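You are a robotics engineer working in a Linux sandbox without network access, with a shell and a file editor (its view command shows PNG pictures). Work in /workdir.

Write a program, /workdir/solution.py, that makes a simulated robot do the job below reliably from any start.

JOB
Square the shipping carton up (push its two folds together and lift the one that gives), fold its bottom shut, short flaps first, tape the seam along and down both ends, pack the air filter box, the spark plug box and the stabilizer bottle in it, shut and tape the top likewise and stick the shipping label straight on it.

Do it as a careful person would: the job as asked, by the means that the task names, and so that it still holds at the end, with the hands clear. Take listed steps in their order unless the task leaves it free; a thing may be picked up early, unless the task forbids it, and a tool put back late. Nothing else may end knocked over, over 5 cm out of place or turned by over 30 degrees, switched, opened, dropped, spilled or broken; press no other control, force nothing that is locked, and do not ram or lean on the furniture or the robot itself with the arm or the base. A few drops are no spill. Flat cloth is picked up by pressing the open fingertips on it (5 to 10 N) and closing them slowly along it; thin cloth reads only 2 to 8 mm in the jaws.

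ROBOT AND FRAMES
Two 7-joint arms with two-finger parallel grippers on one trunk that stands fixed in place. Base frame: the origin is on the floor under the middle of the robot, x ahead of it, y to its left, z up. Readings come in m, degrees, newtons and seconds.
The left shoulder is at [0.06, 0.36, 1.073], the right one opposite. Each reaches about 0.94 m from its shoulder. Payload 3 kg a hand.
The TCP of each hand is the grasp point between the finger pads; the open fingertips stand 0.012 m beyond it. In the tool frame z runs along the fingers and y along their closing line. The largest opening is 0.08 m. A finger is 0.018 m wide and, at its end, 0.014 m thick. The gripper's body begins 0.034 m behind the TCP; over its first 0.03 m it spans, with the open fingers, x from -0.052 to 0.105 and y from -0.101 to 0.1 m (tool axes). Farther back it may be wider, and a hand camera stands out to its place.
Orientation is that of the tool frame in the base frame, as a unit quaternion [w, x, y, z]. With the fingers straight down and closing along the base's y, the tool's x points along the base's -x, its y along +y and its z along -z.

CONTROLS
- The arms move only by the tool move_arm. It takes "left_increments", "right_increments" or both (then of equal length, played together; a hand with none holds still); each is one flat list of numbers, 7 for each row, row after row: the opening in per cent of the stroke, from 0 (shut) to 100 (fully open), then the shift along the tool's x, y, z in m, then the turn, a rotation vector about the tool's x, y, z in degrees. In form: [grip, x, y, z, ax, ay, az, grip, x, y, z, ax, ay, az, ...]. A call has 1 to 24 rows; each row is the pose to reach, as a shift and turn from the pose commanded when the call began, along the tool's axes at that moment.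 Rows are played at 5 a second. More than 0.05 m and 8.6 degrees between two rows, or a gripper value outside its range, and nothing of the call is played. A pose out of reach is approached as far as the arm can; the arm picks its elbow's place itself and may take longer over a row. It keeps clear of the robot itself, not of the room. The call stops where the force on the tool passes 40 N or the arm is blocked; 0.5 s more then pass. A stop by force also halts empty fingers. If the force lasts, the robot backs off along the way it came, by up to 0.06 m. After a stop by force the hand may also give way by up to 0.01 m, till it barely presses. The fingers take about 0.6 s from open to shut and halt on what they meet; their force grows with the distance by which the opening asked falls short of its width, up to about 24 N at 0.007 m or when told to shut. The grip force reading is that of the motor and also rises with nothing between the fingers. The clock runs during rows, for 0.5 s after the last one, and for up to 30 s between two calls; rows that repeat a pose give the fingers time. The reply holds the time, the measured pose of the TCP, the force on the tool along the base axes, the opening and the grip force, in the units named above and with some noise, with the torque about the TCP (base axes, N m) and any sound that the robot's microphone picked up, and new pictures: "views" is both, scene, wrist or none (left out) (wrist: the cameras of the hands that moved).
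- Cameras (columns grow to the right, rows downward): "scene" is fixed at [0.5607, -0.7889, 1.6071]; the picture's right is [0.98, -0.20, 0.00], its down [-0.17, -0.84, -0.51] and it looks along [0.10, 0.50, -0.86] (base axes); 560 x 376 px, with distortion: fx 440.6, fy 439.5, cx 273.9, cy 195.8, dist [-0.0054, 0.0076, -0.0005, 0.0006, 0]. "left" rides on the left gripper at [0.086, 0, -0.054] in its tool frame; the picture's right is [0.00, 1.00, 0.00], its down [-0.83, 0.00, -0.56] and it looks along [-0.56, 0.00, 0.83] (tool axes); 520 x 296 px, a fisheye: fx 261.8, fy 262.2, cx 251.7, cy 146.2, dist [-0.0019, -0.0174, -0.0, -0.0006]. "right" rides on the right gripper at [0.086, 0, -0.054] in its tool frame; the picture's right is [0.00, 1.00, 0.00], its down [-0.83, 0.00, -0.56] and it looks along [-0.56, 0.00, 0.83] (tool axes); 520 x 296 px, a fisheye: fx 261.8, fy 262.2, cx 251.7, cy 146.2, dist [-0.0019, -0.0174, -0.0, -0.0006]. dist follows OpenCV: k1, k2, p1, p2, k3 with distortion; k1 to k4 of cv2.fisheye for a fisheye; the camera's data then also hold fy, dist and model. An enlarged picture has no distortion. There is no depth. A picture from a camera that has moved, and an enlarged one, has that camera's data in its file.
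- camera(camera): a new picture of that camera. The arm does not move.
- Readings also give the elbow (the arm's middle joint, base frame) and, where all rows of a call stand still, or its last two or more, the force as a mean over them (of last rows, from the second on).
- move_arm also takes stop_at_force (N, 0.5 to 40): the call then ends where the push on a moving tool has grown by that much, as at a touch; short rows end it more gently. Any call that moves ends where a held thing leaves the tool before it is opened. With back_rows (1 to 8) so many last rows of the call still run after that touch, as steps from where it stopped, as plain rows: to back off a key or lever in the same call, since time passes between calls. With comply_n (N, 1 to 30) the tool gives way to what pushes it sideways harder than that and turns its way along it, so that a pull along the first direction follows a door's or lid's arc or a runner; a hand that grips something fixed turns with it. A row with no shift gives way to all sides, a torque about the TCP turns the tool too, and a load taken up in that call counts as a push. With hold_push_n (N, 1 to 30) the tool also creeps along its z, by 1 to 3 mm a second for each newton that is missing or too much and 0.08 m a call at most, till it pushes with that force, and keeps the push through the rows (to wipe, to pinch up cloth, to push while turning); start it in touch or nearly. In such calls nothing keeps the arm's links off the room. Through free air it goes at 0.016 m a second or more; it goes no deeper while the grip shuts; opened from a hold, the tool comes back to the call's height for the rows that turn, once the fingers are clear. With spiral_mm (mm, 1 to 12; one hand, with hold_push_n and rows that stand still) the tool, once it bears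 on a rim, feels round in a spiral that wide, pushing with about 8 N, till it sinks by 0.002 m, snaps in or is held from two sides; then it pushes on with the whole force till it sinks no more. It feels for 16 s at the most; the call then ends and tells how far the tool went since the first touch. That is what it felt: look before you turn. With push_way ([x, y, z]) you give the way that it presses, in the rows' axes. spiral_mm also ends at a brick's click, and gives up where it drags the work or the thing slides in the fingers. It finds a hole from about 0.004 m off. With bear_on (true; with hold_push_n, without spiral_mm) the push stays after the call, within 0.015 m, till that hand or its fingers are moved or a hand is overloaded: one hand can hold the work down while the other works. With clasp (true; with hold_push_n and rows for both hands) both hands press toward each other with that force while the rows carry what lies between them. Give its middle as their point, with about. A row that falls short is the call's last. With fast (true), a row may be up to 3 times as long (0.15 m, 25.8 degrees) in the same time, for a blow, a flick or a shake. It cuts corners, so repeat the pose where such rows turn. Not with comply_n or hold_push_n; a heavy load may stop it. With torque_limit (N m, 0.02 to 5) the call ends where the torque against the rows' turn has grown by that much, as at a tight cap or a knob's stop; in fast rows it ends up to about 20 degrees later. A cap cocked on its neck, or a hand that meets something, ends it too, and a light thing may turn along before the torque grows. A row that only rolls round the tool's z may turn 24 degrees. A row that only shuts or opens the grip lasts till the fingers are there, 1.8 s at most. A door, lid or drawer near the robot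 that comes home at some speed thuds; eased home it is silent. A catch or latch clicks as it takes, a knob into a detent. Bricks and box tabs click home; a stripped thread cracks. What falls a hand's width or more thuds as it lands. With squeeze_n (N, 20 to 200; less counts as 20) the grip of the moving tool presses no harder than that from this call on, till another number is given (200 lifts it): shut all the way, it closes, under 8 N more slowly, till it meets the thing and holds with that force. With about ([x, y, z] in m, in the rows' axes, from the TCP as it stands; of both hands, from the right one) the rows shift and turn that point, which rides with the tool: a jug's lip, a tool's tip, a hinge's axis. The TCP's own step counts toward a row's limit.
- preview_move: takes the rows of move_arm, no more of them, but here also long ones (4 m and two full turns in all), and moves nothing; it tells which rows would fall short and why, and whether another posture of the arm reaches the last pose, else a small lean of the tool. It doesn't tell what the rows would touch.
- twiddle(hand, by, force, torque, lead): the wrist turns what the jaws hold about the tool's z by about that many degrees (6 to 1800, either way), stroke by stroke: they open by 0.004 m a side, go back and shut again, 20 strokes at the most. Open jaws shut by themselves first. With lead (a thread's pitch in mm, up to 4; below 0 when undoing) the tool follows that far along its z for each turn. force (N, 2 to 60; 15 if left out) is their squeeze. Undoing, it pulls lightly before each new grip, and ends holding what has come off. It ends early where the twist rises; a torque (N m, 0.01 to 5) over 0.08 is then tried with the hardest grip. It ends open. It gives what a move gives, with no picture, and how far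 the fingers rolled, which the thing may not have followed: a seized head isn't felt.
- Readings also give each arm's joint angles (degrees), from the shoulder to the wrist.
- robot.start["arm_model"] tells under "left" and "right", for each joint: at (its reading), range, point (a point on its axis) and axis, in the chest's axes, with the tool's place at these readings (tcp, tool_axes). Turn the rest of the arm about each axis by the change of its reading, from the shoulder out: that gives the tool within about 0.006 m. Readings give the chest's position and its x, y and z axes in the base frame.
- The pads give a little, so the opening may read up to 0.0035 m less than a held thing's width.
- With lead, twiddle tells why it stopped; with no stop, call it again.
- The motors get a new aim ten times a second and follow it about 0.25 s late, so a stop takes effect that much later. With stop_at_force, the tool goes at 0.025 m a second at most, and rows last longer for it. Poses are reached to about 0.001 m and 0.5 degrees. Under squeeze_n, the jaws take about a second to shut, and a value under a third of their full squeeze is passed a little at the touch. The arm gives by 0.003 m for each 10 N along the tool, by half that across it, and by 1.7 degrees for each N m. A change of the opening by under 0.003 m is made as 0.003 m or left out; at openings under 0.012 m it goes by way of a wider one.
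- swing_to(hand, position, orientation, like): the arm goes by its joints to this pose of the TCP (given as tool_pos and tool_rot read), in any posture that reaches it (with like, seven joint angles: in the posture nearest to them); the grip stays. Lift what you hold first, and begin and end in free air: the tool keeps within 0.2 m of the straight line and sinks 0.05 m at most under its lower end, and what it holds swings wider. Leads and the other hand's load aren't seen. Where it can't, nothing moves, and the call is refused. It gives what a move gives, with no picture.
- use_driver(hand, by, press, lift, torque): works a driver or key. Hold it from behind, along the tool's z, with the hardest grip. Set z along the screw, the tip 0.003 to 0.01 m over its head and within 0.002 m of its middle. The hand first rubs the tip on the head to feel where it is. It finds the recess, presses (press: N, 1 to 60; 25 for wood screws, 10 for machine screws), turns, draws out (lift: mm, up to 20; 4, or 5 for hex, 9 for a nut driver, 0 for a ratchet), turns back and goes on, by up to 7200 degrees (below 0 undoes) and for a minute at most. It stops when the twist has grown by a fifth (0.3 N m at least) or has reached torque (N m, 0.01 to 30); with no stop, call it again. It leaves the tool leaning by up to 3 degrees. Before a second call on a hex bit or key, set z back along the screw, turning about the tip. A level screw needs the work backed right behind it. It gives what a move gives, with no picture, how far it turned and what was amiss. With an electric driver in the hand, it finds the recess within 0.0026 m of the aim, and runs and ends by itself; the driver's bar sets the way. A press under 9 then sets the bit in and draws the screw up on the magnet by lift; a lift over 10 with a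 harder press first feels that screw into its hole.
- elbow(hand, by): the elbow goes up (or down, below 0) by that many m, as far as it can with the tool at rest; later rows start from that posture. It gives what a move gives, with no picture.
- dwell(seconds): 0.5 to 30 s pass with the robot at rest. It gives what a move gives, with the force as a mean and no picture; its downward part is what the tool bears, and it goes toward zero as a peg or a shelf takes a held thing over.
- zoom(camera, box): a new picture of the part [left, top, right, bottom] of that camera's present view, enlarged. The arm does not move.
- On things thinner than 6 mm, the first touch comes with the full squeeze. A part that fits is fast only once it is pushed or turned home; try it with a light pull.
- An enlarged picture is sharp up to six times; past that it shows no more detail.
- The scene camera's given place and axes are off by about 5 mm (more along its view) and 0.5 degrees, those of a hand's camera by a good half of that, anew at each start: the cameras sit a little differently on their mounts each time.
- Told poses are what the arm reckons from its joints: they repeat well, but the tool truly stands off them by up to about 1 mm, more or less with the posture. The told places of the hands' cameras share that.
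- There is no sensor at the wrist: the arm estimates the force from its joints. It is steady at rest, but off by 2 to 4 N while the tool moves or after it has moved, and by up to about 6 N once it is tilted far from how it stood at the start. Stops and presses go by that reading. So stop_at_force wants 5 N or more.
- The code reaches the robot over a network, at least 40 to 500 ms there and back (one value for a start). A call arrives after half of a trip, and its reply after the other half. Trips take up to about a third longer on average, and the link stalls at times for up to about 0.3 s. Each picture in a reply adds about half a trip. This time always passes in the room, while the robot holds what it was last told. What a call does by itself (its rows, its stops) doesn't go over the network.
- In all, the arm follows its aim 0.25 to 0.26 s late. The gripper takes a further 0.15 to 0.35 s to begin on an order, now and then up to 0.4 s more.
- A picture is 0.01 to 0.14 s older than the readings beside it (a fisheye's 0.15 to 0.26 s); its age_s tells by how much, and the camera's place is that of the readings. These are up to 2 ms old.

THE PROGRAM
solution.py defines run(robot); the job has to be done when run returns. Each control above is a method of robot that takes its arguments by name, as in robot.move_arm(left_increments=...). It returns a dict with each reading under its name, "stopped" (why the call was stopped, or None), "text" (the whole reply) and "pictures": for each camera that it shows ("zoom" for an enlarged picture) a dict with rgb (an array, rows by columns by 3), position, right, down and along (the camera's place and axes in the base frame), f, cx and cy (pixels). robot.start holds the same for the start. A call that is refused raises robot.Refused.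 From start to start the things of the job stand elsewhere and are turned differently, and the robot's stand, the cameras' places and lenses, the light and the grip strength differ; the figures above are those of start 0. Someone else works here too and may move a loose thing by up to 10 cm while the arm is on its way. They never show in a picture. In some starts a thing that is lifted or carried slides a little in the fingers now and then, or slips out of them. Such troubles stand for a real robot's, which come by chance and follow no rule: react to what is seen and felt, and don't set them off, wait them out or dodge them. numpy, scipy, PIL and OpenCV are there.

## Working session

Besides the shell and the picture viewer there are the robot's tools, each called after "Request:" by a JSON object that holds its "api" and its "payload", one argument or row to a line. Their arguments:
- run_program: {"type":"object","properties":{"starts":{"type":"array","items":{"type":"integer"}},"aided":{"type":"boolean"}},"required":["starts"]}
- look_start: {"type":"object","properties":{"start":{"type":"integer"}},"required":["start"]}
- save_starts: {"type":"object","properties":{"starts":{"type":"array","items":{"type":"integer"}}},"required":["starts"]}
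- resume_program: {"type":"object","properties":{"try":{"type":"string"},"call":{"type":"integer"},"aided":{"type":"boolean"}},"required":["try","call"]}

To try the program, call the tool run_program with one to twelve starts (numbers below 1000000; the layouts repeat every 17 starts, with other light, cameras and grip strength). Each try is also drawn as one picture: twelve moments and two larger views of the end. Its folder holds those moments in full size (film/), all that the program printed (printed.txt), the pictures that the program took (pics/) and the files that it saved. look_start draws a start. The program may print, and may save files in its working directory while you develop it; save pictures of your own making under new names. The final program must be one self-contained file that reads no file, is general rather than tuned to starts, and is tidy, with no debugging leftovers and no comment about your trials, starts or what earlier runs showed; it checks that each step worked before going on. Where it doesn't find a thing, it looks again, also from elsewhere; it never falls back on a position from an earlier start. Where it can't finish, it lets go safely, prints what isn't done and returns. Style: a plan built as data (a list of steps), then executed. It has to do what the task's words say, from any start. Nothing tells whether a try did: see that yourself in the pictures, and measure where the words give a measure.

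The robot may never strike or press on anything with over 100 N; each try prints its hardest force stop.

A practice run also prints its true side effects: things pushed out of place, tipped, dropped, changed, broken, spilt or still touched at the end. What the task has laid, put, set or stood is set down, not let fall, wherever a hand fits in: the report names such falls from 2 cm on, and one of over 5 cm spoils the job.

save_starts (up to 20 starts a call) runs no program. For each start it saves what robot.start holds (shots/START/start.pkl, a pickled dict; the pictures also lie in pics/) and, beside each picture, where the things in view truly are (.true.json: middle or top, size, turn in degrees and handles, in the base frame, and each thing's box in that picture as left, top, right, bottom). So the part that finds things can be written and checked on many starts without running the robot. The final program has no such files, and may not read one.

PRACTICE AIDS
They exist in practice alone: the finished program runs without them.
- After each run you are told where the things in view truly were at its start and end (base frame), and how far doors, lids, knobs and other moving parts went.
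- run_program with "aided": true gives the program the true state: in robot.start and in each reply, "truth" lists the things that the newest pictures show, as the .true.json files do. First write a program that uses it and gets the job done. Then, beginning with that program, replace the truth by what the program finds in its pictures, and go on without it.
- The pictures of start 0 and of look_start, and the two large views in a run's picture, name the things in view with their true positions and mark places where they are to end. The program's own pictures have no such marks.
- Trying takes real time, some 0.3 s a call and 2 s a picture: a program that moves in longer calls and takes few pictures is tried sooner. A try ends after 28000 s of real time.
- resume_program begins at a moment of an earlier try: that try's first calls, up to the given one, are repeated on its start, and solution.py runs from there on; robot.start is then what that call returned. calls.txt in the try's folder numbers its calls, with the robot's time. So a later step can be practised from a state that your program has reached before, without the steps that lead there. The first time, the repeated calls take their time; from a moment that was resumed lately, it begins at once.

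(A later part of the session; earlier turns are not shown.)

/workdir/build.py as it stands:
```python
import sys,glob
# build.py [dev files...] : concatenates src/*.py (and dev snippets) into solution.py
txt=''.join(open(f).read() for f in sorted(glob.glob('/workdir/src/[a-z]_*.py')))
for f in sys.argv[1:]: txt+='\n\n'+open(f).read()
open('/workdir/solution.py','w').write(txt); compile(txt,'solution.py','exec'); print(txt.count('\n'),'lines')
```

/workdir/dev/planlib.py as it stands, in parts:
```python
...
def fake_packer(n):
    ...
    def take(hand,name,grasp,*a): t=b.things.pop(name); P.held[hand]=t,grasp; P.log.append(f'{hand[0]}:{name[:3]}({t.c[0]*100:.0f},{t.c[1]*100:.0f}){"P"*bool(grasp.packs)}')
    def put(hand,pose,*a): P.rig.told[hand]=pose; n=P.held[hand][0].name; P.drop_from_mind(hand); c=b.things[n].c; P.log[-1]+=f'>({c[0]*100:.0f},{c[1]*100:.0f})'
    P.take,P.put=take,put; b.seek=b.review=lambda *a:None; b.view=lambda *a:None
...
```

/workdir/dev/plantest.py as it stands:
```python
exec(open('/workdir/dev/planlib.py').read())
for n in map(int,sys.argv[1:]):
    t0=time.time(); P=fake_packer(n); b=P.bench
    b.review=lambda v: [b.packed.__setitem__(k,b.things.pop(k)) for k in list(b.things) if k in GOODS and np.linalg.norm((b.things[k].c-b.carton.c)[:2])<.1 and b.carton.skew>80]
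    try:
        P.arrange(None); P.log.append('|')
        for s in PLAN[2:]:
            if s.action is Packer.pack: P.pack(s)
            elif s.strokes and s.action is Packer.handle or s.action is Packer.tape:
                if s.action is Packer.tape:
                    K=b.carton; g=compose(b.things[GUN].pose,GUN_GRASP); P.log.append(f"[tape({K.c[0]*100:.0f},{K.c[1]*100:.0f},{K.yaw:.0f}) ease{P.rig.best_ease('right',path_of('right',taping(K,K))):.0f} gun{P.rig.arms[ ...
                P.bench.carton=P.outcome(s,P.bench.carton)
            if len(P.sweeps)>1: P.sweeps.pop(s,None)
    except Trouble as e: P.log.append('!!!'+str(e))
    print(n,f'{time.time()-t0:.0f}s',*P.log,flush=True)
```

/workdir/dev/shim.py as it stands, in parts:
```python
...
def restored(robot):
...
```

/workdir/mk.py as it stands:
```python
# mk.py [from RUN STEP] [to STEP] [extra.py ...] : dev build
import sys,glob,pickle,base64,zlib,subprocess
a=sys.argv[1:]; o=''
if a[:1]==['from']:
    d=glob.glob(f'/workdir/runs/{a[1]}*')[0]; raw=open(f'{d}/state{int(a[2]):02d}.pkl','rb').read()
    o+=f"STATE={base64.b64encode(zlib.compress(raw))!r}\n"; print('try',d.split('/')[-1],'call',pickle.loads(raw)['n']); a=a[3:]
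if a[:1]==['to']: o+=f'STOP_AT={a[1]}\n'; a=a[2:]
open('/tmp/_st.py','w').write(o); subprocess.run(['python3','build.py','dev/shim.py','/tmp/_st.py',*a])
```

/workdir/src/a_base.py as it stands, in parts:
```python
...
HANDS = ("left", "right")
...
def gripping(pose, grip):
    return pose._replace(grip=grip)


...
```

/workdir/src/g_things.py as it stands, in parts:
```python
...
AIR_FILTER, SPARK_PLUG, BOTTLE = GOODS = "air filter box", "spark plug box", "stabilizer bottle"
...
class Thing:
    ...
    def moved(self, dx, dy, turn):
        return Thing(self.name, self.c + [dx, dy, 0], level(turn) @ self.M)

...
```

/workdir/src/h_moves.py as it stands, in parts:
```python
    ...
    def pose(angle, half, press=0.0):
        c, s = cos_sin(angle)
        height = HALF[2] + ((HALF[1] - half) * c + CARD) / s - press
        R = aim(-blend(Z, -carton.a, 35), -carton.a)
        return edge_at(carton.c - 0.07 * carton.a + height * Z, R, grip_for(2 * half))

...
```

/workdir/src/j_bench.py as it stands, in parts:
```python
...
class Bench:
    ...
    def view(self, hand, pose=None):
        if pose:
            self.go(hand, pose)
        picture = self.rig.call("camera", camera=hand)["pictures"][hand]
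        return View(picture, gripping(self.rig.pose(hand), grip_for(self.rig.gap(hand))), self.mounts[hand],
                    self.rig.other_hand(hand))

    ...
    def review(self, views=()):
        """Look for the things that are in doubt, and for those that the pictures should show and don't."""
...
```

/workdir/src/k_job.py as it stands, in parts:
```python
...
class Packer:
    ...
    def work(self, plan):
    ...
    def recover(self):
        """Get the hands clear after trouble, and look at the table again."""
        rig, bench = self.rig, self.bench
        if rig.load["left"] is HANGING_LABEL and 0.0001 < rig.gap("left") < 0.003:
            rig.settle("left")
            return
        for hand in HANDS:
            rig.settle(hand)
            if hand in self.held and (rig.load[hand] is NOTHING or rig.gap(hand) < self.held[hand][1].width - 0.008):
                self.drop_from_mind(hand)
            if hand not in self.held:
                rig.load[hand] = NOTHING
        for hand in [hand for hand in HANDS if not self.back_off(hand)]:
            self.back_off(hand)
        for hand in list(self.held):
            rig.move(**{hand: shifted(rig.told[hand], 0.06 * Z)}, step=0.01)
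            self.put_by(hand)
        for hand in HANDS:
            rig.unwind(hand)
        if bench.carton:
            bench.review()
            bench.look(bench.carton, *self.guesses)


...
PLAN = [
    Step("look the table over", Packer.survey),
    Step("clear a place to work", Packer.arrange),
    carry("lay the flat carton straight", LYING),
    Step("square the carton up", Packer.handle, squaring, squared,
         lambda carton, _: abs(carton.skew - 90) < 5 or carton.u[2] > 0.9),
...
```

```bash
cd /workdir && sed -i 's/rig.move(\*\*{hand: shifted(rig.told\[hand\], 0.06 \* Z)}, step=0.01)/rig.move(**{hand: shifted(rig.told[hand], 0.08 * Z)}, step=0.01)/' src/k_job.py && sed -i 's/def put(hand,pose,\*a)/def put(hand,pose,*a,**k)/' dev/planlib.py && python3 build.py && (timeout 560 python3 dev/plantest.py 0 1 2 3 4 5 6 7 8 > /tmp/p1.txt 2>&1 & timeout 560 python3 dev/plantest.py 9 10 11 12 13 14 15 16 > /tmp/p2.txt 2>&1; wait); cat /tmp/p1.txt /tmp/p2.txt | sed -E 's/\[tape[^]]*\]//g; s/\([-0-9]+,[-0-9]+\)P?>/>/g' | cut -c1-200
```

```text
2393 lines
0 35s l:air>(58,5) r:spa>(86,-42) |  r:air>(61,-28) r:spa>(70,-27) r:sta>(66,-27) 
1 25s l:air>(58,15) r:spa>(76,5) |  r:air>(62,-21) l:spa>(66,5) r:spa>(71,-21) r:sta>(67,-21) 
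2 33s r:spa>(68,10) l:sta>(78,18) |  l:air>(61,8) r:air>(62,-21) r:spa>(71,-21) l:sta>(68,8) r:sta>(67,-21) 
3 9s l:air>(63,15) |  r:air>(66,-17) l:spa>(71,5) r:spa>(75,-17) l:sta>(66,10) r:sta>(71,-17) 
4 17s l:air>(61,15) l:sta>(63,23) |  l:air>(63,13) r:air>(61,-23) r:spa>(70,-23) r:sta>(66,-23) 
5 26s r:spa>(58,23) |  l:air>(58,8) r:air>(62,-24) r:spa>(71,-23) l:sta>(66,10) r:sta>(67,-23) 
6 19s |  l:air>(61,15) r:air>(62,-21) l:spa>(68,8) r:spa>(71,-21) l:sta>(63,13) r:sta>(67,-21) 
7 28s l:air>(58,20) r:spa>(76,5) l:sta>(68,15) |  r:air>(62,-21) r:spa>(71,-21) r:sta>(67,-21) 
8 9s l:spa>(63,15) |  l:air>(71,8) r:air>(66,-17) r:spa>(75,-17) l:sta>(68,8) r:sta>(71,-17) 
9 31s r:air>(63,18) r:spa>(71,23) l:sta>(76,15) |  r:air>(66,-19) l:spa>(61,15) r:spa>(75,-19) l:sta>(68,8) r:sta>(71,-19) 
10 17s l:spa>(58,10) l:sta>(63,15) |  l:air>(68,5) r:air>(62,-21) r:spa>(71,-21) r:sta>(67,-21) 
11 21s l:air>(63,15) l:spa>(73,20) |  l:air>(63,8) r:air>(66,-17) l:spa>(63,15) r:spa>(75,-17) r:sta>(71,-17) 
12 21s r:spa>(61,15) l:air>(71,10) |  r:air>(62,-21) r:spa>(71,-21) l:sta>(68,8) r:sta>(67,-21) 
13 24s l:air>(63,13) |  l:air>(63,8) r:air>(62,-21) l:spa>(68,8) r:spa>(71,-21) r:sta>(67,-21) 
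14 21s l:air>(61,18) |  r:air>(62,-21) r:spa>(71,-21) l:sta>(68,8) r:sta>(67,-21) 
15 17s r:air>(61,13) l:sta>(58,23) |  r:air>(61,-26) l:spa>(68,8) r:spa>(70,-26) r:sta>(66,-26) 
16 29s l:spa>(61,18) l:air>(81,23) |  l:air>(68,5) r:air>(62,-21) r:spa>(71,-21) l:sta>(68,8) r:sta>(67,-21) 
```

```bash
cd /workdir && cat > /tmp/x3.py <<'E'
def run(robot):
    P,i=restored(robot); rig,bench=P.rig,P.bench
    for h in HANDS: rig.told[h]=gripping(rig.pose(h),100)
    bench.things[AIR_FILTER]=bench.things[AIR_FILTER].moved(-0.09,-0.055,-26); bench.doubted.add(AIR_FILTER)
    try: bench.review([bench.view("left")])
    except Trouble: pass
    P.work(PLAN[14:17])
E
python3 mk.py from 094_start44 14 /tmp/x3.py
```

```text
2528 lines
try 094_start44 call 308
```

Request:
{"api": "resume_program", "payload": {
  "try": "094_start44",
  "call": 319
}}

```text
start 44: the program ran to its end; ended at 1005 s after 63 calls; force stops 0; side effects: none; picture: runs/098_start44/film.png
truly, at the start (base frame, m): shipping carton middle [0.71, -0.28, 0.742], turned -90.0 degrees; air filter box middle [0.805, 0.106, 0.756], turned 30.0 degrees; shipping carton inside top [0.665, -0.28, 0.818], turned -90.0 degrees; spark plug box middle [0.739, -0.017, 0.753], turned -20.0 degrees; stabilizer bottle middle [0.67, 0.096, 0.779], turned -91.0 degrees; shipping label middle [0.85, -0.025, 0.815], turned -90.0 degrees; shipping carton front bottom flap middle [0.621, -0.28, 0.742], turned to 0.0 degrees (shut 90.0, open 0.0); shipping carton back bottom flap middle [0.621, -0.43, 0.751], turned to 0.0 degrees (shut 90.0, open 0.0); shipping carton left bottom flap middle [0.625, -0.245, 0.748], turned to 0.0 degrees (shut 90.0, open 0.0); label feeder middle [0.876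, -0.025, 0.777], turned -90.0 degrees; shipping carton right bottom flap middle [0.625, -0.465, 0.744], turned to -0.0 degrees (shut 90.0, open 0.0); pawl block middle [0.69, 0.465, 0.748], turned -90.0 degrees; scrap tray middle [0.83, 0.435, 0.755], turned -90.0 degrees; shipping carton left wall middle [0.71, -0.245, 0.748], turned to 2.0 degrees (shut 90.0, open 0.0)
truly, at the end (base frame, m): shipping carton middle [0.657, -0.134, 0.792], turned 0.0 degrees; air filter box middle [0.609, -0.212, 0.763], turned -89.0 degrees; shipping carton inside top [0.657, -0.21, 0.748], turned 0.0 degrees; spark plug box middle [0.712, -0.213, 0.76], turned 92.0 degrees; stabilizer bottle middle [0.667, -0.214, 0.783], turned 174.0 degrees; shipping label middle [0.85, -0.025, 0.815], turned -90.0 degrees; shipping carton back top flap middle [0.664, -0.315, 0.869], turned to -47.4 degrees (shut 90.0, open 0.0); shipping carton front top flap middle [0.657, -0.106, 0.87], turned to -45.9 degrees (shut 90.0, open 0.0); shipping carton right top flap middle [0.8, -0.209, 0.866], turned to -45.7 degrees (shut 90.0, open 0.0); shipping carton left top flap middle [0.522, -0.212, 0.866], turned to -44.7 degrees (shut 90.0, open 0.0); shipping carton back wall middle [0.664, -0.287, 0.792], turned to 92.5 degrees (shut 90.0, open 0.0); shipping carton right wall middle [0.773, -0.21, 0.792], turned to 87.5 degrees (shut 90.0, open 0.0); shipping carton left wall middle [0.549, -0.211, 0.792], turned to 87.5 degrees (shut 90.0, open 0.0); shipping carton back bottom flap middle [0.664, -0.249, 0.742], turned to 90.2 degrees (shut 90.0, open 0.0); shipping carton front bottom flap middle [0.657, -0.172, 0.742], turned to 90.2 degrees (shut 90.0, open 0.0); shipping carton right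 bottom flap middle [0.734, -0.212, 0.746], turned to 89.9 degrees (shut 90.0, open 0.0)
truly, parts that move: shipping carton front bottom flap turns from 90 (shut) to 0 (open) degrees: 0 at the start, -0.9 to 90.3 on the way, 90.2 at the end; shipping carton back bottom flap turns from 90 (shut) to 0 (open) degrees: 0 at the start, 0 to 90.3 on the way, 90.2 at the end; shipping carton left bottom flap turns from 90 (shut) to 0 (open) degrees: 0 at the start, 0 to 138.7 on the way, 89.9 at the end; shipping carton right bottom flap turns from 90 (shut) to 0 (open) degrees: -0 at the start, -0 to 143.3 on the way, 89.9 at the end; shipping carton left wall turns from 90 (shut) to 0 (open) degrees: 2 at the start, 2 to 135 on the way, 87.5 at the end; shipping carton back wall turns from 90 (shut) to 0 (open) degrees: 178 at the start, 45 to 178 on the way, 92.5 at the end; shipping carton right wall turns from 90 (shut) to 0 (open) degrees: 2 at the start, 2 to 135 on the way, 87.5 at the end; shipping carton back top flap turns from 90 (shut) to 0 (open) degrees: 0 at the start, -87.8 to 1.6 on the way, -47.4 at the end
Done.
```

```bash
cd /workdir && cut -c1-130 runs/098_start44/log.txt | head -30; cat runs/098_start44/printed.txt
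```

```text
[313 868s]    sought  air filter box c[0.769  0.0401 0.7916] yaw2
[313 868s] == 14 pack the air filter box  cpu6
[313 868s]    take left air filter box
[316 881s]    confirm True 1.44 moved[ 0.1 -1.1  0. ] air filter box c[0.7692 0.0391 0.7916] yaw2
[320 889s]    taken gap 52.6 18.1
[322 892s]    in jaws air filter box 1.5 2
[327 900s]    sought  air filter box c[0.7109 0.0491 0.756 ] yaw2
[327 900s]    take right air filter box
[332 916s]    confirm True 1.11 moved[0.6 0.2 0. ] air filter box c[0.7114 0.0493 0.756 ] yaw2
[336 924s]    taken gap 52.6 17.8
[338 929s]    in jaws air filter box 4.1 0
[343 940s]    sought PACKED air filter box c[ 0.6077 -0.212   0.7626] yaw91
[343 940s] == 15 pack the spark plug box  cpu12
[343 940s]    take right spark plug box
[346 948s]    confirm True 1.44 moved[1.1 0.  0. ] spark plug box c[0.586  0.1002 0.753 ] yaw115
[350 957s]    taken gap 25.3 18.8
[353 964s]    in jaws spark plug box 0.6 0
[358 975s]    sought PACKED spark plug box c[ 0.7113 -0.2137  0.7596] yaw91
[358 975s] == 16 pack the stabilizer bottle  cpu14
[358 975s]    take right stabilizer bottle
[360 980s]    confirm True 1.16 moved[0.5 0.2 0. ] stabilizer bottle c[0.6362 0.1499 0.7795] yaw-4
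[364 989s]    taken gap 25.3 19.3
[366 993s]    in jaws stabilizer bottle 2.4 1
[371 1004s]    sought PACKED stabilizer bottle c[ 0.6664 -0.2144  0.7861] yaw13
Done.
```

```bash
cd /workdir && cp -r src bak/src_099 && python3 mk.py
```

```text
2518 lines
```

Request:
{"api": "run_program", "payload": {
  "starts": [52,53,54,55,56,57,62,65]
}}

```text
start 52: the program ran to its end; ended at 1323 s after 469 calls; force stops 0; side effects: none; picture: runs/099_start52/film.png
truly, at the start (base frame, m): shipping carton middle [0.689, -0.224, 0.742], turned -74.0 degrees; air filter box middle [0.647, 0.08, 0.756], turned 89.0 degrees; shipping carton inside top [0.647, -0.236, 0.818], turned -74.0 degrees; spark plug box middle [0.762, 0.009, 0.753], turned 80.0 degrees; stabilizer bottle middle [0.728, 0.122, 0.779], turned 100.0 degrees; shipping label middle [0.866, 0.068, 0.815], turned -92.0 degrees; shipping carton back bottom flap middle [0.644, -0.392, 0.751], turned to 0.0 degrees (shut 90.0, open 0.0); shipping carton front bottom flap middle [0.604, -0.248, 0.742], turned to 0.0 degrees (shut 90.0, open 0.0); shipping carton left bottom flap middle [0.598, -0.213, 0.748], turned to 0.0 degrees (shut 90.0, open 0.0); shipping carton back wall middle [0.73, -0.368, 0.751], turned to 178.0 degrees (shut 90.0, open 0.0); shipping carton left wall middle [0.68, -0.19, 0.748], turned to 2.0 degrees (shut 90.0, open 0.0); label feeder middle [0.892, 0.067, 0.777], turned -92.0 degrees; shipping carton back top flap middle [0.815, -0.345, 0.751], turned to 0.0 degrees (shut 90.0, open 0.0); shipping carton front top flap middle [0.775, -0.2, 0.742], turned to 0.0 degrees (shut 90.0, open 0.0); shipping carton left top flap middle [0.762, -0.167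, 0.748], turned to 0.0 degrees (shut 90.0, open 0.0)
truly, at the end (base frame, m): shipping carton middle [0.657, -0.154, 0.792], turned 4.0 degrees; shipping label middle [0.659, -0.196, 0.845], turned -85.0 degrees; pawl block middle [0.69, 0.515, 0.748], turned -90.0 degrees
truly, parts that move: shipping carton back bottom flap turns from 90 (shut) to 0 (open) degrees: 0 at the start, -1 to 90.3 on the way, 90 at the end; shipping carton front bottom flap turns from 90 (shut) to 0 (open) degrees: 0 at the start, -1.2 to 90.3 on the way, 90 at the end; shipping carton left bottom flap turns from 90 (shut) to 0 (open) degrees: 0 at the start, 0 to 141.9 on the way, 89.7 at the end; shipping carton back wall turns from 90 (shut) to 0 (open) degrees: 178 at the start, 45 to 178 on the way, 91.2 at the end; shipping carton left wall turns from 90 (shut) to 0 (open) degrees: 2 at the start, 2 to 135 on the way, 88.8 at the end; shipping carton back top flap turns from 90 (shut) to 0 (open) degrees: 0 at the start, -87.1 to 90.3 on the way, 90.2 at the end; shipping carton front top flap turns from 90 (shut) to 0 (open) degrees: 0 at the start, -86 to 90.3 on the way, 90.3 at the end; shipping carton left top flap turns from 90 (shut) to 0 (open) degrees: 0 at the start, -84 to 141.1 on the way, 90 at the end
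Trouble with 'lay the flat carton straight': could not lay the flat carton straight
Done.

start 53: the program ran to its end; ended at 1337 s after 490 calls; force stops 0; side effects: none; picture: runs/099_start53/film.png
truly, at the start (base frame, m): shipping carton middle [0.741, -0.221, 0.742], turned -87.0 degrees; air filter box middle [0.67, 0.218, 0.756], turned -23.0 degrees; shipping carton inside top [0.696, -0.223, 0.818], turned -87.0 degrees; spark plug box middle [0.742, -0.014, 0.753], turned -103.0 degrees; stabilizer bottle middle [0.62, -0.055, 0.779], turned -74.0 degrees; shipping label middle [0.84, 0.063, 0.815], turned -73.0 degrees; shipping carton back bottom flap middle [0.659, -0.375, 0.751], turned to 0.0 degrees (shut 90.0, open 0.0); shipping carton front bottom flap middle [0.652, -0.225, 0.742], turned to 0.0 degrees (shut 90.0, open 0.0); shipping carton left bottom flap middle [0.654, -0.19, 0.748], turned to 0.0 degrees (shut 90.0, open 0.0); shipping carton back wall middle [0.747, -0.371, 0.751], turned to 178.0 degrees (shut 90.0, open 0.0); shipping carton left wall middle [0.739, -0.186, 0.748], turned to 2.0 degrees (shut 90.0, open 0.0); red tape gun middle [0.743, -0.553, 0.769], turned 16.0 degrees; label feeder middle [0.865, 0.071, 0.777], turned -73.0 degrees; shipping carton back top flap middle [0.836, -0.367, 0.751], turned to 0.0 degrees (shut 90.0, open 0.0)
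truly, at the end (base frame, m): shipping carton middle [0.653, -0.15, 0.792], turned 5.0 degrees; shipping label middle [0.655, -0.192, 0.845], turned -85.0 degrees
truly, parts that move: shipping carton back bottom flap turns from 90 (shut) to 0 (open) degrees: 0 at the start, 0 to 90.3 on the way, 90 at the end; shipping carton front bottom flap turns from 90 (shut) to 0 (open) degrees: 0 at the start, -0.3 to 90.3 on the way, 90 at the end; shipping carton left bottom flap turns from 90 (shut) to 0 (open) degrees: 0 at the start, 0 to 142.4 on the way, 89.7 at the end; shipping carton back wall turns from 90 (shut) to 0 (open) degrees: 178 at the start, 45 to 178 on the way, 90.8 at the end; shipping carton left wall turns from 90 (shut) to 0 (open) degrees: 2 at the start, 2 to 135 on the way, 89.2 at the end; shipping carton back top flap turns from 90 (shut) to 0 (open) degrees: 0 at the start, -87.3 to 90.3 on the way, 90.2 at the end; shipping carton left top flap turns from 90 (shut) to 0 (open) degrees: 0 at the start, -83.9 to 141.1 on the way, 90 at the end; shipping carton front top flap turns from 90 (shut) to 0 (open) degrees: 0 at the start, -86.7 to 90.3 on the way, 90.3 at the end
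Trouble with 'tape the bottom seam': the right arm stopped short (stopped in row 6 (right hand): the held thing left the tool; the commanded pose is now the measured one)
Done.

start 54: the program ran to its end; ended at 1178 s after 458 calls; force stops 0; side effects: none; picture: runs/099_start54/film.png
truly, at the start (base frame, m): shipping carton middle [0.76, -0.18, 0.742], turned -90.0 degrees; air filter box middle [0.668, 0.095, 0.756], turned -101.0 degrees; shipping carton inside top [0.715, -0.18, 0.818], turned -90.0 degrees; spark plug box middle [0.765, 0.059, 0.753], turned 130.0 degrees; stabilizer bottle middle [0.778, 0.201, 0.779], turned 17.0 degrees; shipping label middle [0.9, 0.075, 0.815], turned -90.0 degrees; shipping carton back bottom flap middle [0.671, -0.33, 0.751], turned to 0.0 degrees (shut 90.0, open 0.0); shipping carton front bottom flap middle [0.671, -0.18, 0.742], turned to 0.0 degrees (shut 90.0, open 0.0); shipping carton left bottom flap middle [0.675, -0.145, 0.748], turned to 0.0 degrees (shut 90.0, open 0.0); shipping carton right bottom flap middle [0.675, -0.365, 0.744], turned to -0.0 degrees (shut 90.0, open 0.0); shipping carton back wall middle [0.76, -0.33, 0.751], turned to 178.0 degrees (shut 90.0, open 0.0); shipping carton left wall middle [0.76, -0.145, 0.748], turned to 2.0 degrees (shut 90.0, open 0.0); shipping carton right wall middle [0.76, -0.366, 0.744], turned to 2.0 degrees (shut 90.0, open 0.0); shipping carton back top flap middle [0.849, -0.33, 0.751], turned to 0.0 degrees (shut 90.0, open 0.0); shipping carton front top flap middle [0.849, -0.18, 0.742], turned to 0.0 degrees (shut 90.0, open 0.0); shipping carton left top flap middle [0.845, -0.145, 0.748], turned to 0.0 degrees (shut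 90.0, open 0.0)
truly, at the end (base frame, m): shipping carton middle [0.692, -0.172, 0.792], turned 0.0 degrees; shipping label middle [0.69, -0.211, 0.845], turned -90.0 degrees
truly, parts that move: shipping carton back bottom flap turns from 90 (shut) to 0 (open) degrees: 0 at the start, 0 to 90.3 on the way, 90 at the end; shipping carton front bottom flap turns from 90 (shut) to 0 (open) degrees: 0 at the start, -0.9 to 90.2 on the way, 90 at the end; shipping carton left bottom flap turns from 90 (shut) to 0 (open) degrees: 0 at the start, 0 to 140.2 on the way, 89.7 at the end; shipping carton right bottom flap turns from 90 (shut) to 0 (open) degrees: -0 at the start, -0 to 141.9 on the way, 89.7 at the end; shipping carton back wall turns from 90 (shut) to 0 (open) degrees: 178 at the start, 45 to 178 on the way, 90.3 at the end; shipping carton left wall turns from 90 (shut) to 0 (open) degrees: 2 at the start, 2 to 135 on the way, 89.7 at the end; shipping carton right wall turns from 90 (shut) to 0 (open) degrees: 2 at the start, 2 to 135 on the way, 89.7 at the end; shipping carton back top flap turns from 90 (shut) to 0 (open) degrees: 0 at the start, -86.7 to 90.2 on the way, 90.1 at the end
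Done.

start 55: the program ran to its end; ended at 1427 s after 484 calls; force stops 0; side effects: none; picture: runs/099_start55/film.png
truly, at the start (base frame, m): shipping carton middle [0.713, -0.357, 0.742], turned -77.0 degrees; air filter box middle [0.696, -0.135, 0.756], turned 172.0 degrees; shipping carton inside top [0.669, -0.367, 0.818], turned -77.0 degrees; spark plug box middle [0.712, 0.063, 0.753], turned 16.0 degrees; stabilizer bottle middle [0.631, -0.031, 0.779], turned -91.0 degrees; shipping label middle [0.829, -0.072, 0.815], turned -114.0 degrees; shipping carton left bottom flap middle [0.622, -0.342, 0.748], turned to 0.0 degrees (shut 90.0, open 0.0); shipping carton front bottom flap middle [0.626, -0.377, 0.742], turned to 0.0 degrees (shut 90.0, open 0.0); shipping carton back bottom flap middle [0.66, -0.523, 0.751], turned to 0.0 degrees (shut 90.0, open 0.0); shipping carton left wall middle [0.705, -0.323, 0.748], turned to 2.0 degrees (shut 90.0, open 0.0); shipping carton right bottom flap middle [0.671, -0.556, 0.744], turned to -0.0 degrees (shut 90.0, open 0.0); shipping carton back wall middle [0.746, -0.503, 0.751], turned to 178.0 degrees (shut 90.0, open 0.0); shipping carton right wall middle [0.754, -0.537, 0.744], turned to 2.0 degrees (shut 90.0, open 0.0); shipping carton left top flap middle [0.787, -0.303, 0.748], turned to 0.0 degrees (shut 90.0, open 0.0); shipping carton front top flap middle [0.799, -0.337, 0.742], turned to 0.0 degrees (shut 90.0, open 0.0); shipping carton back top flap middle [0.833, -0.483, 0.751], turned to 0.0 degrees (shut 90.0, open 0.0)
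truly, at the end (base frame, m): shipping carton middle [0.653, -0.172, 0.792], turned 5.0 degrees; shipping label middle [0.655, -0.214, 0.845], turned -85.0 degrees; pawl block middle [0.69, 0.415, 0.748], turned -90.0 degrees
truly, parts that move: shipping carton left bottom flap turns from 90 (shut) to 0 (open) degrees: 0 at the start, 0 to 141.8 on the way, 89.7 at the end; shipping carton front bottom flap turns from 90 (shut) to 0 (open) degrees: 0 at the start, -1.1 to 90.3 on the way, 90 at the end; shipping carton back bottom flap turns from 90 (shut) to 0 (open) degrees: 0 at the start, 0 to 90.3 on the way, 90 at the end; shipping carton left wall turns from 90 (shut) to 0 (open) degrees: 2 at the start, 2 to 135 on the way, 88.9 at the end; shipping carton right bottom flap turns from 90 (shut) to 0 (open) degrees: -0 at the start, -0 to 143 on the way, 89.7 at the end; shipping carton back wall turns from 90 (shut) to 0 (open) degrees: 178 at the start, 45 to 178 on the way, 91.1 at the end; shipping carton right wall turns from 90 (shut) to 0 (open) degrees: 2 at the start, 2 to 135 on the way, 88.9 at the end; shipping carton left top flap turns from 90 (shut) to 0 (open) degrees: 0 at the start, -83.9 to 141 on the way, 90 at the end
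Done.

start 56: the program ran to its end; ended at 230 s after 88 calls; force stops 0; side effects: none; picture: runs/099_start56/film.png
truly, at the start (base frame, m): shipping carton middle [0.759, -0.254, 0.742], turned -94.0 degrees; air filter box middle [0.601, 0.07, 0.756], turned 82.0 degrees; shipping carton inside top [0.715, -0.25, 0.818], turned -94.0 degrees; spark plug box middle [0.604, -0.158, 0.753], turned -117.0 degrees; stabilizer bottle middle [0.753, 0.154, 0.779], turned 19.0 degrees; shipping label middle [0.748, 0.011, 0.815], turned -66.0 degrees; shipping carton front bottom flap middle [0.671, -0.247, 0.742], turned to 0.0 degrees (shut 90.0, open 0.0); shipping carton left bottom flap middle [0.677, -0.212, 0.748], turned to 0.0 degrees (shut 90.0, open 0.0); label feeder middle [0.772, 0.021, 0.777], turned -66.0 degrees; shipping carton back bottom flap middle [0.659, -0.396, 0.751], turned to 0.0 degrees (shut 90.0, open 0.0); shipping carton right bottom flap middle [0.66, -0.432, 0.744], turned to -0.0 degrees (shut 90.0, open 0.0); shipping carton left wall middle [0.762, -0.219, 0.748], turned to 2.0 degrees (shut 90.0, open 0.0)
truly, at the end (base frame, m): shipping carton middle [0.621, -0.271, 0.742], turned -71.0 degrees; air filter box middle [0.601, 0.07, 0.756], turned 82.0 degrees; spark plug box middle [0.584, 0.226, 0.753], turned -115.0 degrees; stabilizer bottle middle [0.753, 0.154, 0.779], turned 19.0 degrees; shipping label middle [0.748, 0.011, 0.815], turned -66.0 degrees; shipping carton back bottom flap middle [0.535, -0.295, 0.895], turned to 0.1 degrees (shut 90.0, open 0.0); shipping carton right bottom flap middle [0.575, -0.402, 0.819], turned to 0.0 degrees (shut 90.0, open 0.0); shipping carton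 left bottom flap middle [0.504, -0.19, 0.819], turned to 0.0 degrees (shut 90.0, open 0.0); shipping carton left wall middle [0.584, -0.163, 0.819], turned to 92.0 degrees (shut 90.0, open 0.0); shipping carton back wall middle [0.619, -0.266, 0.895], turned to 88.0 degrees (shut 90.0, open 0.0); shipping carton left top flap middle [0.665, -0.136, 0.819], turned to 0.0 degrees (shut 90.0, open 0.0); shipping carton back top flap middle [0.703, -0.238, 0.895], turned to 0.1 degrees (shut 90.0, open 0.0); shipping carton right wall middle [0.656, -0.375, 0.819], turned to 92.0 degrees (shut 90.0, open 0.0); shipping carton right top flap middle [0.736, -0.348, 0.819], turned to -0.0 degrees (shut 90.0, open 0.0); shipping carton front bottom flap middle [0.537, -0.3, 0.742], turned to 0.0 degrees (shut 90.0, open 0.0); label feeder middle [0.772, 0.021, 0.777], turned -66.0 degrees
truly, parts that move: shipping carton front bottom flap turns from 90 (shut) to 0 (open) degrees: 0 at the start, 0 to 0 on the way, 0 at the end; shipping carton left bottom flap turns from 90 (shut) to 0 (open) degrees: 0 at the start, 0 to 0 on the way, 0 at the end; shipping carton back bottom flap turns from 90 (shut) to 0 (open) degrees: 0 at the start, 0 to 0.1 on the way, 0.1 at the end; shipping carton right bottom flap turns from 90 (shut) to 0 (open) degrees: -0 at the start, -0 to -0 on the way, 0 at the end; shipping carton left wall turns from 90 (shut) to 0 (open) degrees: 2 at the start, 2 to 134.8 on the way, 92 at the end; shipping carton back wall turns from 90 (shut) to 0 (open) degrees: 178 at the start, 45.2 to 178 on the way, 88 at the end; shipping carton right wall turns from 90 (shut) to 0 (open) degrees: 2 at the start, 2 to 134.8 on the way, 92 at the end; shipping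 carton back top flap turns from 90 (shut) to 0 (open) degrees: 0 at the start, 0 to 0.1 on the way, 0.1 at the end
Trouble with 'stand it bottom up': the left arm finds no way to [ 0.56 -0.13  0.84]
Trouble with 'stand it bottom up': the left arm finds no way to [ 0.56 -0.13  0.84]
Trouble with 'stand it bottom up': the left arm finds no way to [ 0.56 -0.13  0.84]
Trouble with 'stand it bottom up': the left arm finds no way to [ 0.56 -0.13  0.84]
Trouble with 'stand it bottom up': the left arm finds no way to [ 0.56 -0.13  0.84]
Trouble with 'stand it bottom up': the left arm finds no way to [ 0.56 -0.13  0.84]
Not done: stand it bottom up; fold the short bottom flaps in; turn the carton to fold the long bottom flaps; fold the long bottom flaps over them; tape the bottom seam; tip it on one end; stand it on its bottom; spread the short top flaps; turn the carton for packing; spread the long top flaps; pack the air filter box; pack the spark plug box; pack the stabilizer bottle; raise the long top flaps; turn the carton to fold the short top flaps; fold the short top flaps in; turn the carton to fold the long top flaps; fold the long top flaps over them; tape the top seam; lay the label on the top; press the label down; put the tape gun back; take the hands away

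start 57: the program ran to its end; ended at 1177 s after 473 calls; force stops 1, the hardest at 40 N; side effects: none; picture: runs/099_start57/film.png
truly, at the start (base frame, m): shipping carton middle [0.748, -0.185, 0.742], turned -98.0 degrees; air filter box middle [0.638, 0.186, 0.756], turned 140.0 degrees; shipping carton inside top [0.704, -0.179, 0.818], turned -98.0 degrees; spark plug box middle [0.739, 0.068, 0.753], turned -42.0 degrees; stabilizer bottle middle [0.746, 0.226, 0.779], turned 20.0 degrees; shipping label middle [0.85, 0.075, 0.815], turned -90.0 degrees; shipping carton back bottom flap middle [0.639, -0.322, 0.751], turned to 0.0 degrees (shut 90.0, open 0.0); shipping carton right bottom flap middle [0.638, -0.357, 0.744], turned to -0.0 degrees (shut 90.0, open 0.0); label feeder middle [0.876, 0.075, 0.777], turned -90.0 degrees; shipping carton back wall middle [0.727, -0.334, 0.751], turned to 178.0 degrees (shut 90.0, open 0.0); shipping carton right wall middle [0.722, -0.369, 0.744], turned to 2.0 degrees (shut 90.0, open 0.0); shipping carton front bottom flap middle [0.66, -0.173, 0.742], turned to 0.0 degrees (shut 90.0, open 0.0); shipping carton left bottom flap middle [0.669, -0.139, 0.748], turned to 0.0 degrees (shut 90.0, open 0.0); shipping carton back top flap middle [0.815, -0.346, 0.751], turned to 0.0 degrees (shut 90.0, open 0.0); shipping carton left wall middle [0.753, -0.151, 0.748], turned to 2.0 degrees (shut 90.0, open 0.0); shipping carton right top flap middle [0.806, -0.381, 0.744], turned to -0.0 degrees (shut 90.0, open 0.0)
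truly, at the end (base frame, m): shipping carton middle [0.653, -0.156, 0.792], turned 5.0 degrees; shipping label middle [0.654, -0.197, 0.845], turned -85.0 degrees
truly, parts that move: shipping carton back bottom flap turns from 90 (shut) to 0 (open) degrees: 0 at the start, 0 to 90.3 on the way, 90 at the end; shipping carton right bottom flap turns from 90 (shut) to 0 (open) degrees: -0 at the start, -0 to 141.7 on the way, 89.7 at the end; shipping carton back wall turns from 90 (shut) to 0 (open) degrees: 178 at the start, 45.2 to 178 on the way, 90.2 at the end; shipping carton right wall turns from 90 (shut) to 0 (open) degrees: 2 at the start, 2 to 134.8 on the way, 89.8 at the end; shipping carton front bottom flap turns from 90 (shut) to 0 (open) degrees: 0 at the start, -0.8 to 90.3 on the way, 90 at the end; shipping carton left bottom flap turns from 90 (shut) to 0 (open) degrees: 0 at the start, 0 to 139.7 on the way, 89.7 at the end; shipping carton back top flap turns from 90 (shut) to 0 (open) degrees: 0 at the start, -86.2 to 90.3 on the way, 90.2 at the end; shipping carton left wall turns from 90 (shut) to 0 (open) degrees: 2 at the start, 2 to 134.8 on the way, 89.8 at the end
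Trouble with 'lay the label on the top': the left arm stopped short (stopped in row 4 (left hand): the force on the tool passed its limit at 40 N (the readings are from after the stop); the commanded pose is now the measured one)
Done.

start 62: the program ran to its end; ended at 1415 s after 504 calls; force stops 0; side effects: none; picture: runs/099_start62/film.png
truly, at the start (base frame, m): shipping carton middle [0.764, -0.272, 0.742], turned -90.0 degrees; air filter box middle [0.619, -0.006, 0.756], turned -98.0 degrees; shipping carton inside top [0.72, -0.272, 0.818], turned -90.0 degrees; spark plug box middle [0.728, 0.008, 0.753], turned 104.0 degrees; stabilizer bottle middle [0.73, 0.099, 0.779], turned -145.0 degrees; shipping label middle [0.852, 0.109, 0.815], turned -62.0 degrees; shipping carton front bottom flap middle [0.676, -0.272, 0.742], turned to 0.0 degrees (shut 90.0, open 0.0); shipping carton left bottom flap middle [0.679, -0.237, 0.748], turned to 0.0 degrees (shut 90.0, open 0.0); shipping carton back bottom flap middle [0.676, -0.422, 0.751], turned to 0.0 degrees (shut 90.0, open 0.0); shipping carton right bottom flap middle [0.68, -0.457, 0.744], turned to -0.0 degrees (shut 90.0, open 0.0); shipping carton left wall middle [0.764, -0.237, 0.748], turned to 2.0 degrees (shut 90.0, open 0.0); shipping carton back wall middle [0.765, -0.422, 0.751], turned to 178.0 degrees (shut 90.0, open 0.0)
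truly, at the end (base frame, m): shipping carton middle [0.693, -0.174, 0.792], turned -1.0 degrees; shipping label middle [0.687, -0.212, 0.845], turned -89.0 degrees
truly, parts that move: shipping carton front bottom flap turns from 90 (shut) to 0 (open) degrees: 0 at the start, -0.2 to 90.3 on the way, 90 at the end; shipping carton left bottom flap turns from 90 (shut) to 0 (open) degrees: 0 at the start, 0 to 141.3 on the way, 89.7 at the end; shipping carton back bottom flap turns from 90 (shut) to 0 (open) degrees: 0 at the start, 0 to 90.3 on the way, 90 at the end; shipping carton right bottom flap turns from 90 (shut) to 0 (open) degrees: -0 at the start, -0 to 141.1 on the way, 89.7 at the end; shipping carton left wall turns from 90 (shut) to 0 (open) degrees: 2 at the start, 2 to 134.7 on the way, 89.9 at the end; shipping carton back wall turns from 90 (shut) to 0 (open) degrees: 178 at the start, 45.3 to 178 on the way, 90.1 at the end; shipping carton left top flap turns from 90 (shut) to 0 (open) degrees: 0 at the start, -83.6 to 141.2 on the way, 90 at the end; shipping carton front top flap turns from 90 (shut) to 0 (open) degrees: 0 at the start, -87.1 to 90.3 on the way, 90.3 at the end
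Trouble with 'lay the flat carton straight': could not lay the flat carton straight
Done.

start 65: the program ran to its end; ended at 1237 s after 467 calls; force stops 0; side effects: none; picture: runs/099_start65/film.png
truly, at the start (base frame, m): shipping carton middle [0.665, -0.193, 0.742], turned -93.0 degrees; air filter box middle [0.626, 0.103, 0.756], turned 55.0 degrees; shipping carton inside top [0.62, -0.191, 0.818], turned -93.0 degrees; spark plug box middle [0.751, 0.049, 0.753], turned 20.0 degrees; stabilizer bottle middle [0.834, 0.151, 0.779], turned 73.0 degrees; shipping label middle [0.865, 0.033, 0.815], turned -108.0 degrees; shipping carton back bottom flap middle [0.568, -0.338, 0.751], turned to 0.0 degrees (shut 90.0, open 0.0); shipping carton front bottom flap middle [0.576, -0.189, 0.742], turned to 0.0 degrees (shut 90.0, open 0.0); shipping carton left bottom flap middle [0.581, -0.154, 0.748], turned to 0.0 degrees (shut 90.0, open 0.0); shipping carton back wall middle [0.657, -0.343, 0.751], turned to 178.0 degrees (shut 90.0, open 0.0); shipping carton left wall middle [0.666, -0.158, 0.748], turned to 2.0 degrees (shut 90.0, open 0.0); shipping carton back top flap middle [0.746, -0.347, 0.751], turned to 0.0 degrees (shut 90.0, open 0.0); shipping carton front top flap middle [0.753, -0.198, 0.742], turned to 0.0 degrees (shut 90.0, open 0.0); shipping carton left top flap middle [0.751, -0.162, 0.748], turned to 0.0 degrees (shut 90.0, open 0.0)
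truly, at the end (base frame, m): shipping carton middle [0.656, -0.151, 0.792], turned 5.0 degrees; shipping label middle [0.658, -0.192, 0.845], turned -86.0 degrees
truly, parts that move: shipping carton back bottom flap turns from 90 (shut) to 0 (open) degrees: 0 at the start, 0 to 90.3 on the way, 90 at the end; shipping carton front bottom flap turns from 90 (shut) to 0 (open) degrees: 0 at the start, -0.2 to 90.3 on the way, 90 at the end; shipping carton left bottom flap turns from 90 (shut) to 0 (open) degrees: 0 at the start, 0 to 141.5 on the way, 89.7 at the end; shipping carton back wall turns from 90 (shut) to 0 (open) degrees: 178 at the start, 45 to 178 on the way, 90.6 at the end; shipping carton left wall turns from 90 (shut) to 0 (open) degrees: 2 at the start, 2 to 135 on the way, 89.4 at the end; shipping carton back top flap turns from 90 (shut) to 0 (open) degrees: 0 at the start, -87.2 to 90.3 on the way, 90.2 at the end; shipping carton front top flap turns from 90 (shut) to 0 (open) degrees: 0 at the start, -87 to 90.3 on the way, 90.3 at the end; shipping carton left top flap turns from 90 (shut) to 0 (open) degrees: 0 at the start, -83.8 to 141 on the way, 90 at the end
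Trouble with 'tape the bottom seam': the right arm stopped short (stopped in row 5 (right hand): the held thing left the tool; the commanded pose is now the measured one)
Done.
```

```bash
cd /workdir && ls runs | tail -20 && cat runs/099_start56/log.txt | tail -60 | cut -c1-220
```

```text
094_start45
094_start46
094_start47
094_start48
094_start49
094_start50
094_start51
095_start48
096_start48
097_start44
097_start45
098_start44
099_start52
099_start53
099_start54
099_start55
099_start56
099_start57
099_start62
099_start65
[0 0s] == 0 look the table over  cpu0
[16 35s]    flat c[ 0.7547 -0.3277  0.7459] a[-0.08 -1.    0.  ] yaw-94.4 u[-1.   0.1  0. ] skew2 fl[0. 0. 0. 0.]  front 0.531 wall -0.908
[16 35s]       leaflet c[ 1.0154 -0.2848  0.8711] yaw7
[16 35s]       label feeder c[0.7467 0.0112 0.815 ] yaw24
[16 35s]       tape gun c[ 0.8581 -0.6575  0.769 ] yaw12
[16 35s]       air filter box c[0.6006 0.0692 0.756 ] yaw81
[16 35s]       spark plug box c[ 0.6054 -0.158   0.753 ] yaw64
[16 35s]       stabilizer bottle c[0.7525 0.1541 0.7795] yaw-4
[16 35s]    mounts {'left': array([-0.0008,  0.0004, -0.0042, -0.0029, -0.0036, -0.0016]), 'right': array([ 0.0003,  0.0006,  0.0005, -0.0028,  0.0015,  0.0016])}
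[16 35s] == 1 clear a place to work  cpu16
[16 35s]    take right spark plug box
[19 73s]    confirm True 0.96 moved[-1.  -1.4  0. ] spark plug box c[ 0.6045 -0.1595  0.753 ] yaw63
[23 81s]    taken gap 25.0 18.4
[26 95s]    swing right [   1.   22.   53.   99.  -17.   52. -187.] -> [   1.   22.   53.   99.  -17.   52. -187.]
[28 98s]    in jaws spark plug box 2.6 2
[33 106s]    sought  spark plug box c[0.5848 0.2257 0.753 ] yaw65
[33 106s] == 2 lay the flat carton straight  cpu44
[42 132s]    look [0.75] 0.75 1 c[ 0.6271 -0.2815  0.7458] a[ 0.32 -0.95  0.  ] yaw-71.3 u[-0.9 -0.3  0. ] skew2 fl[0. 0. 0. 0.] 
[42 132s] == 3 square the carton up  cpu45
[64 200s]    look [0.68] 0.68 1 c[ 0.6206 -0.2686  0.8183] a[ 0.32 -0.95  0.  ] yaw-71.6 u[-0.9 -0.3  0. ] skew92 fl[0. 0. 0. 0.] 
[64 200s] == 4 stand it bottom up  cpu47
[64 200s]    TROUBLE the left arm finds no way to [ 0.56 -0.13  0.84]
[64 200s]    recover
[68 205s]    look [0.68] 0.68 1 c[ 0.6205 -0.2687  0.8182] a[ 0.32 -0.95  0.  ] yaw-71.6 u[-0.9 -0.3  0. ] skew92 fl[0. 0. 0. 0.] 
[68 205s]    TROUBLE the left arm finds no way to [ 0.56 -0.13  0.84]
[68 205s]    recover
[72 210s]    look [0.68] 0.68 1 c[ 0.6204 -0.2686  0.8182] a[ 0.31 -0.95  0.  ] yaw-71.7 u[-0.9 -0.3  0. ] skew92 fl[0. 0. 0. 0.] 
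[72 210s]    TROUBLE the left arm finds no way to [ 0.56 -0.13  0.84]
[72 210s]    recover
[76 215s]    look [0.68] 0.68 1 c[ 0.6206 -0.2683  0.8182] a[ 0.31 -0.95  0.  ] yaw-71.7 u[-0.9 -0.3  0. ] skew92 fl[0. 0. 0. 0.] 
[76 215s]    TROUBLE the left arm finds no way to [ 0.56 -0.13  0.84]
[76 215s]    recover
[80 219s]    look [0.69] 0.69 1 c[ 0.6206 -0.2684  0.8182] a[ 0.32 -0.95  0.  ] yaw-71.6 u[-0.9 -0.3  0. ] skew92 fl[0. 0. 0. 0.] 
[80 219s]    TROUBLE the left arm finds no way to [ 0.56 -0.13  0.84]
[80 219s]    recover
[84 224s]    look [0.69] 0.69 1 c[ 0.6207 -0.2686  0.8183] a[ 0.31 -0.95  0.  ] yaw-71.7 u[-0.9 -0.3  0. ] skew92 fl[0. 0. 0. 0.] 
[84 224s]    TROUBLE the left arm finds no way to [ 0.56 -0.13  0.84]
[84 224s]    recover
[88 229s]    look [0.67] 0.67 1 c[ 0.6206 -0.2683  0.8182] a[ 0.32 -0.95  0.  ] yaw-71.6 u[-0.9 -0.3  0. ] skew92 fl[0. 0. 0. 0.] 
```

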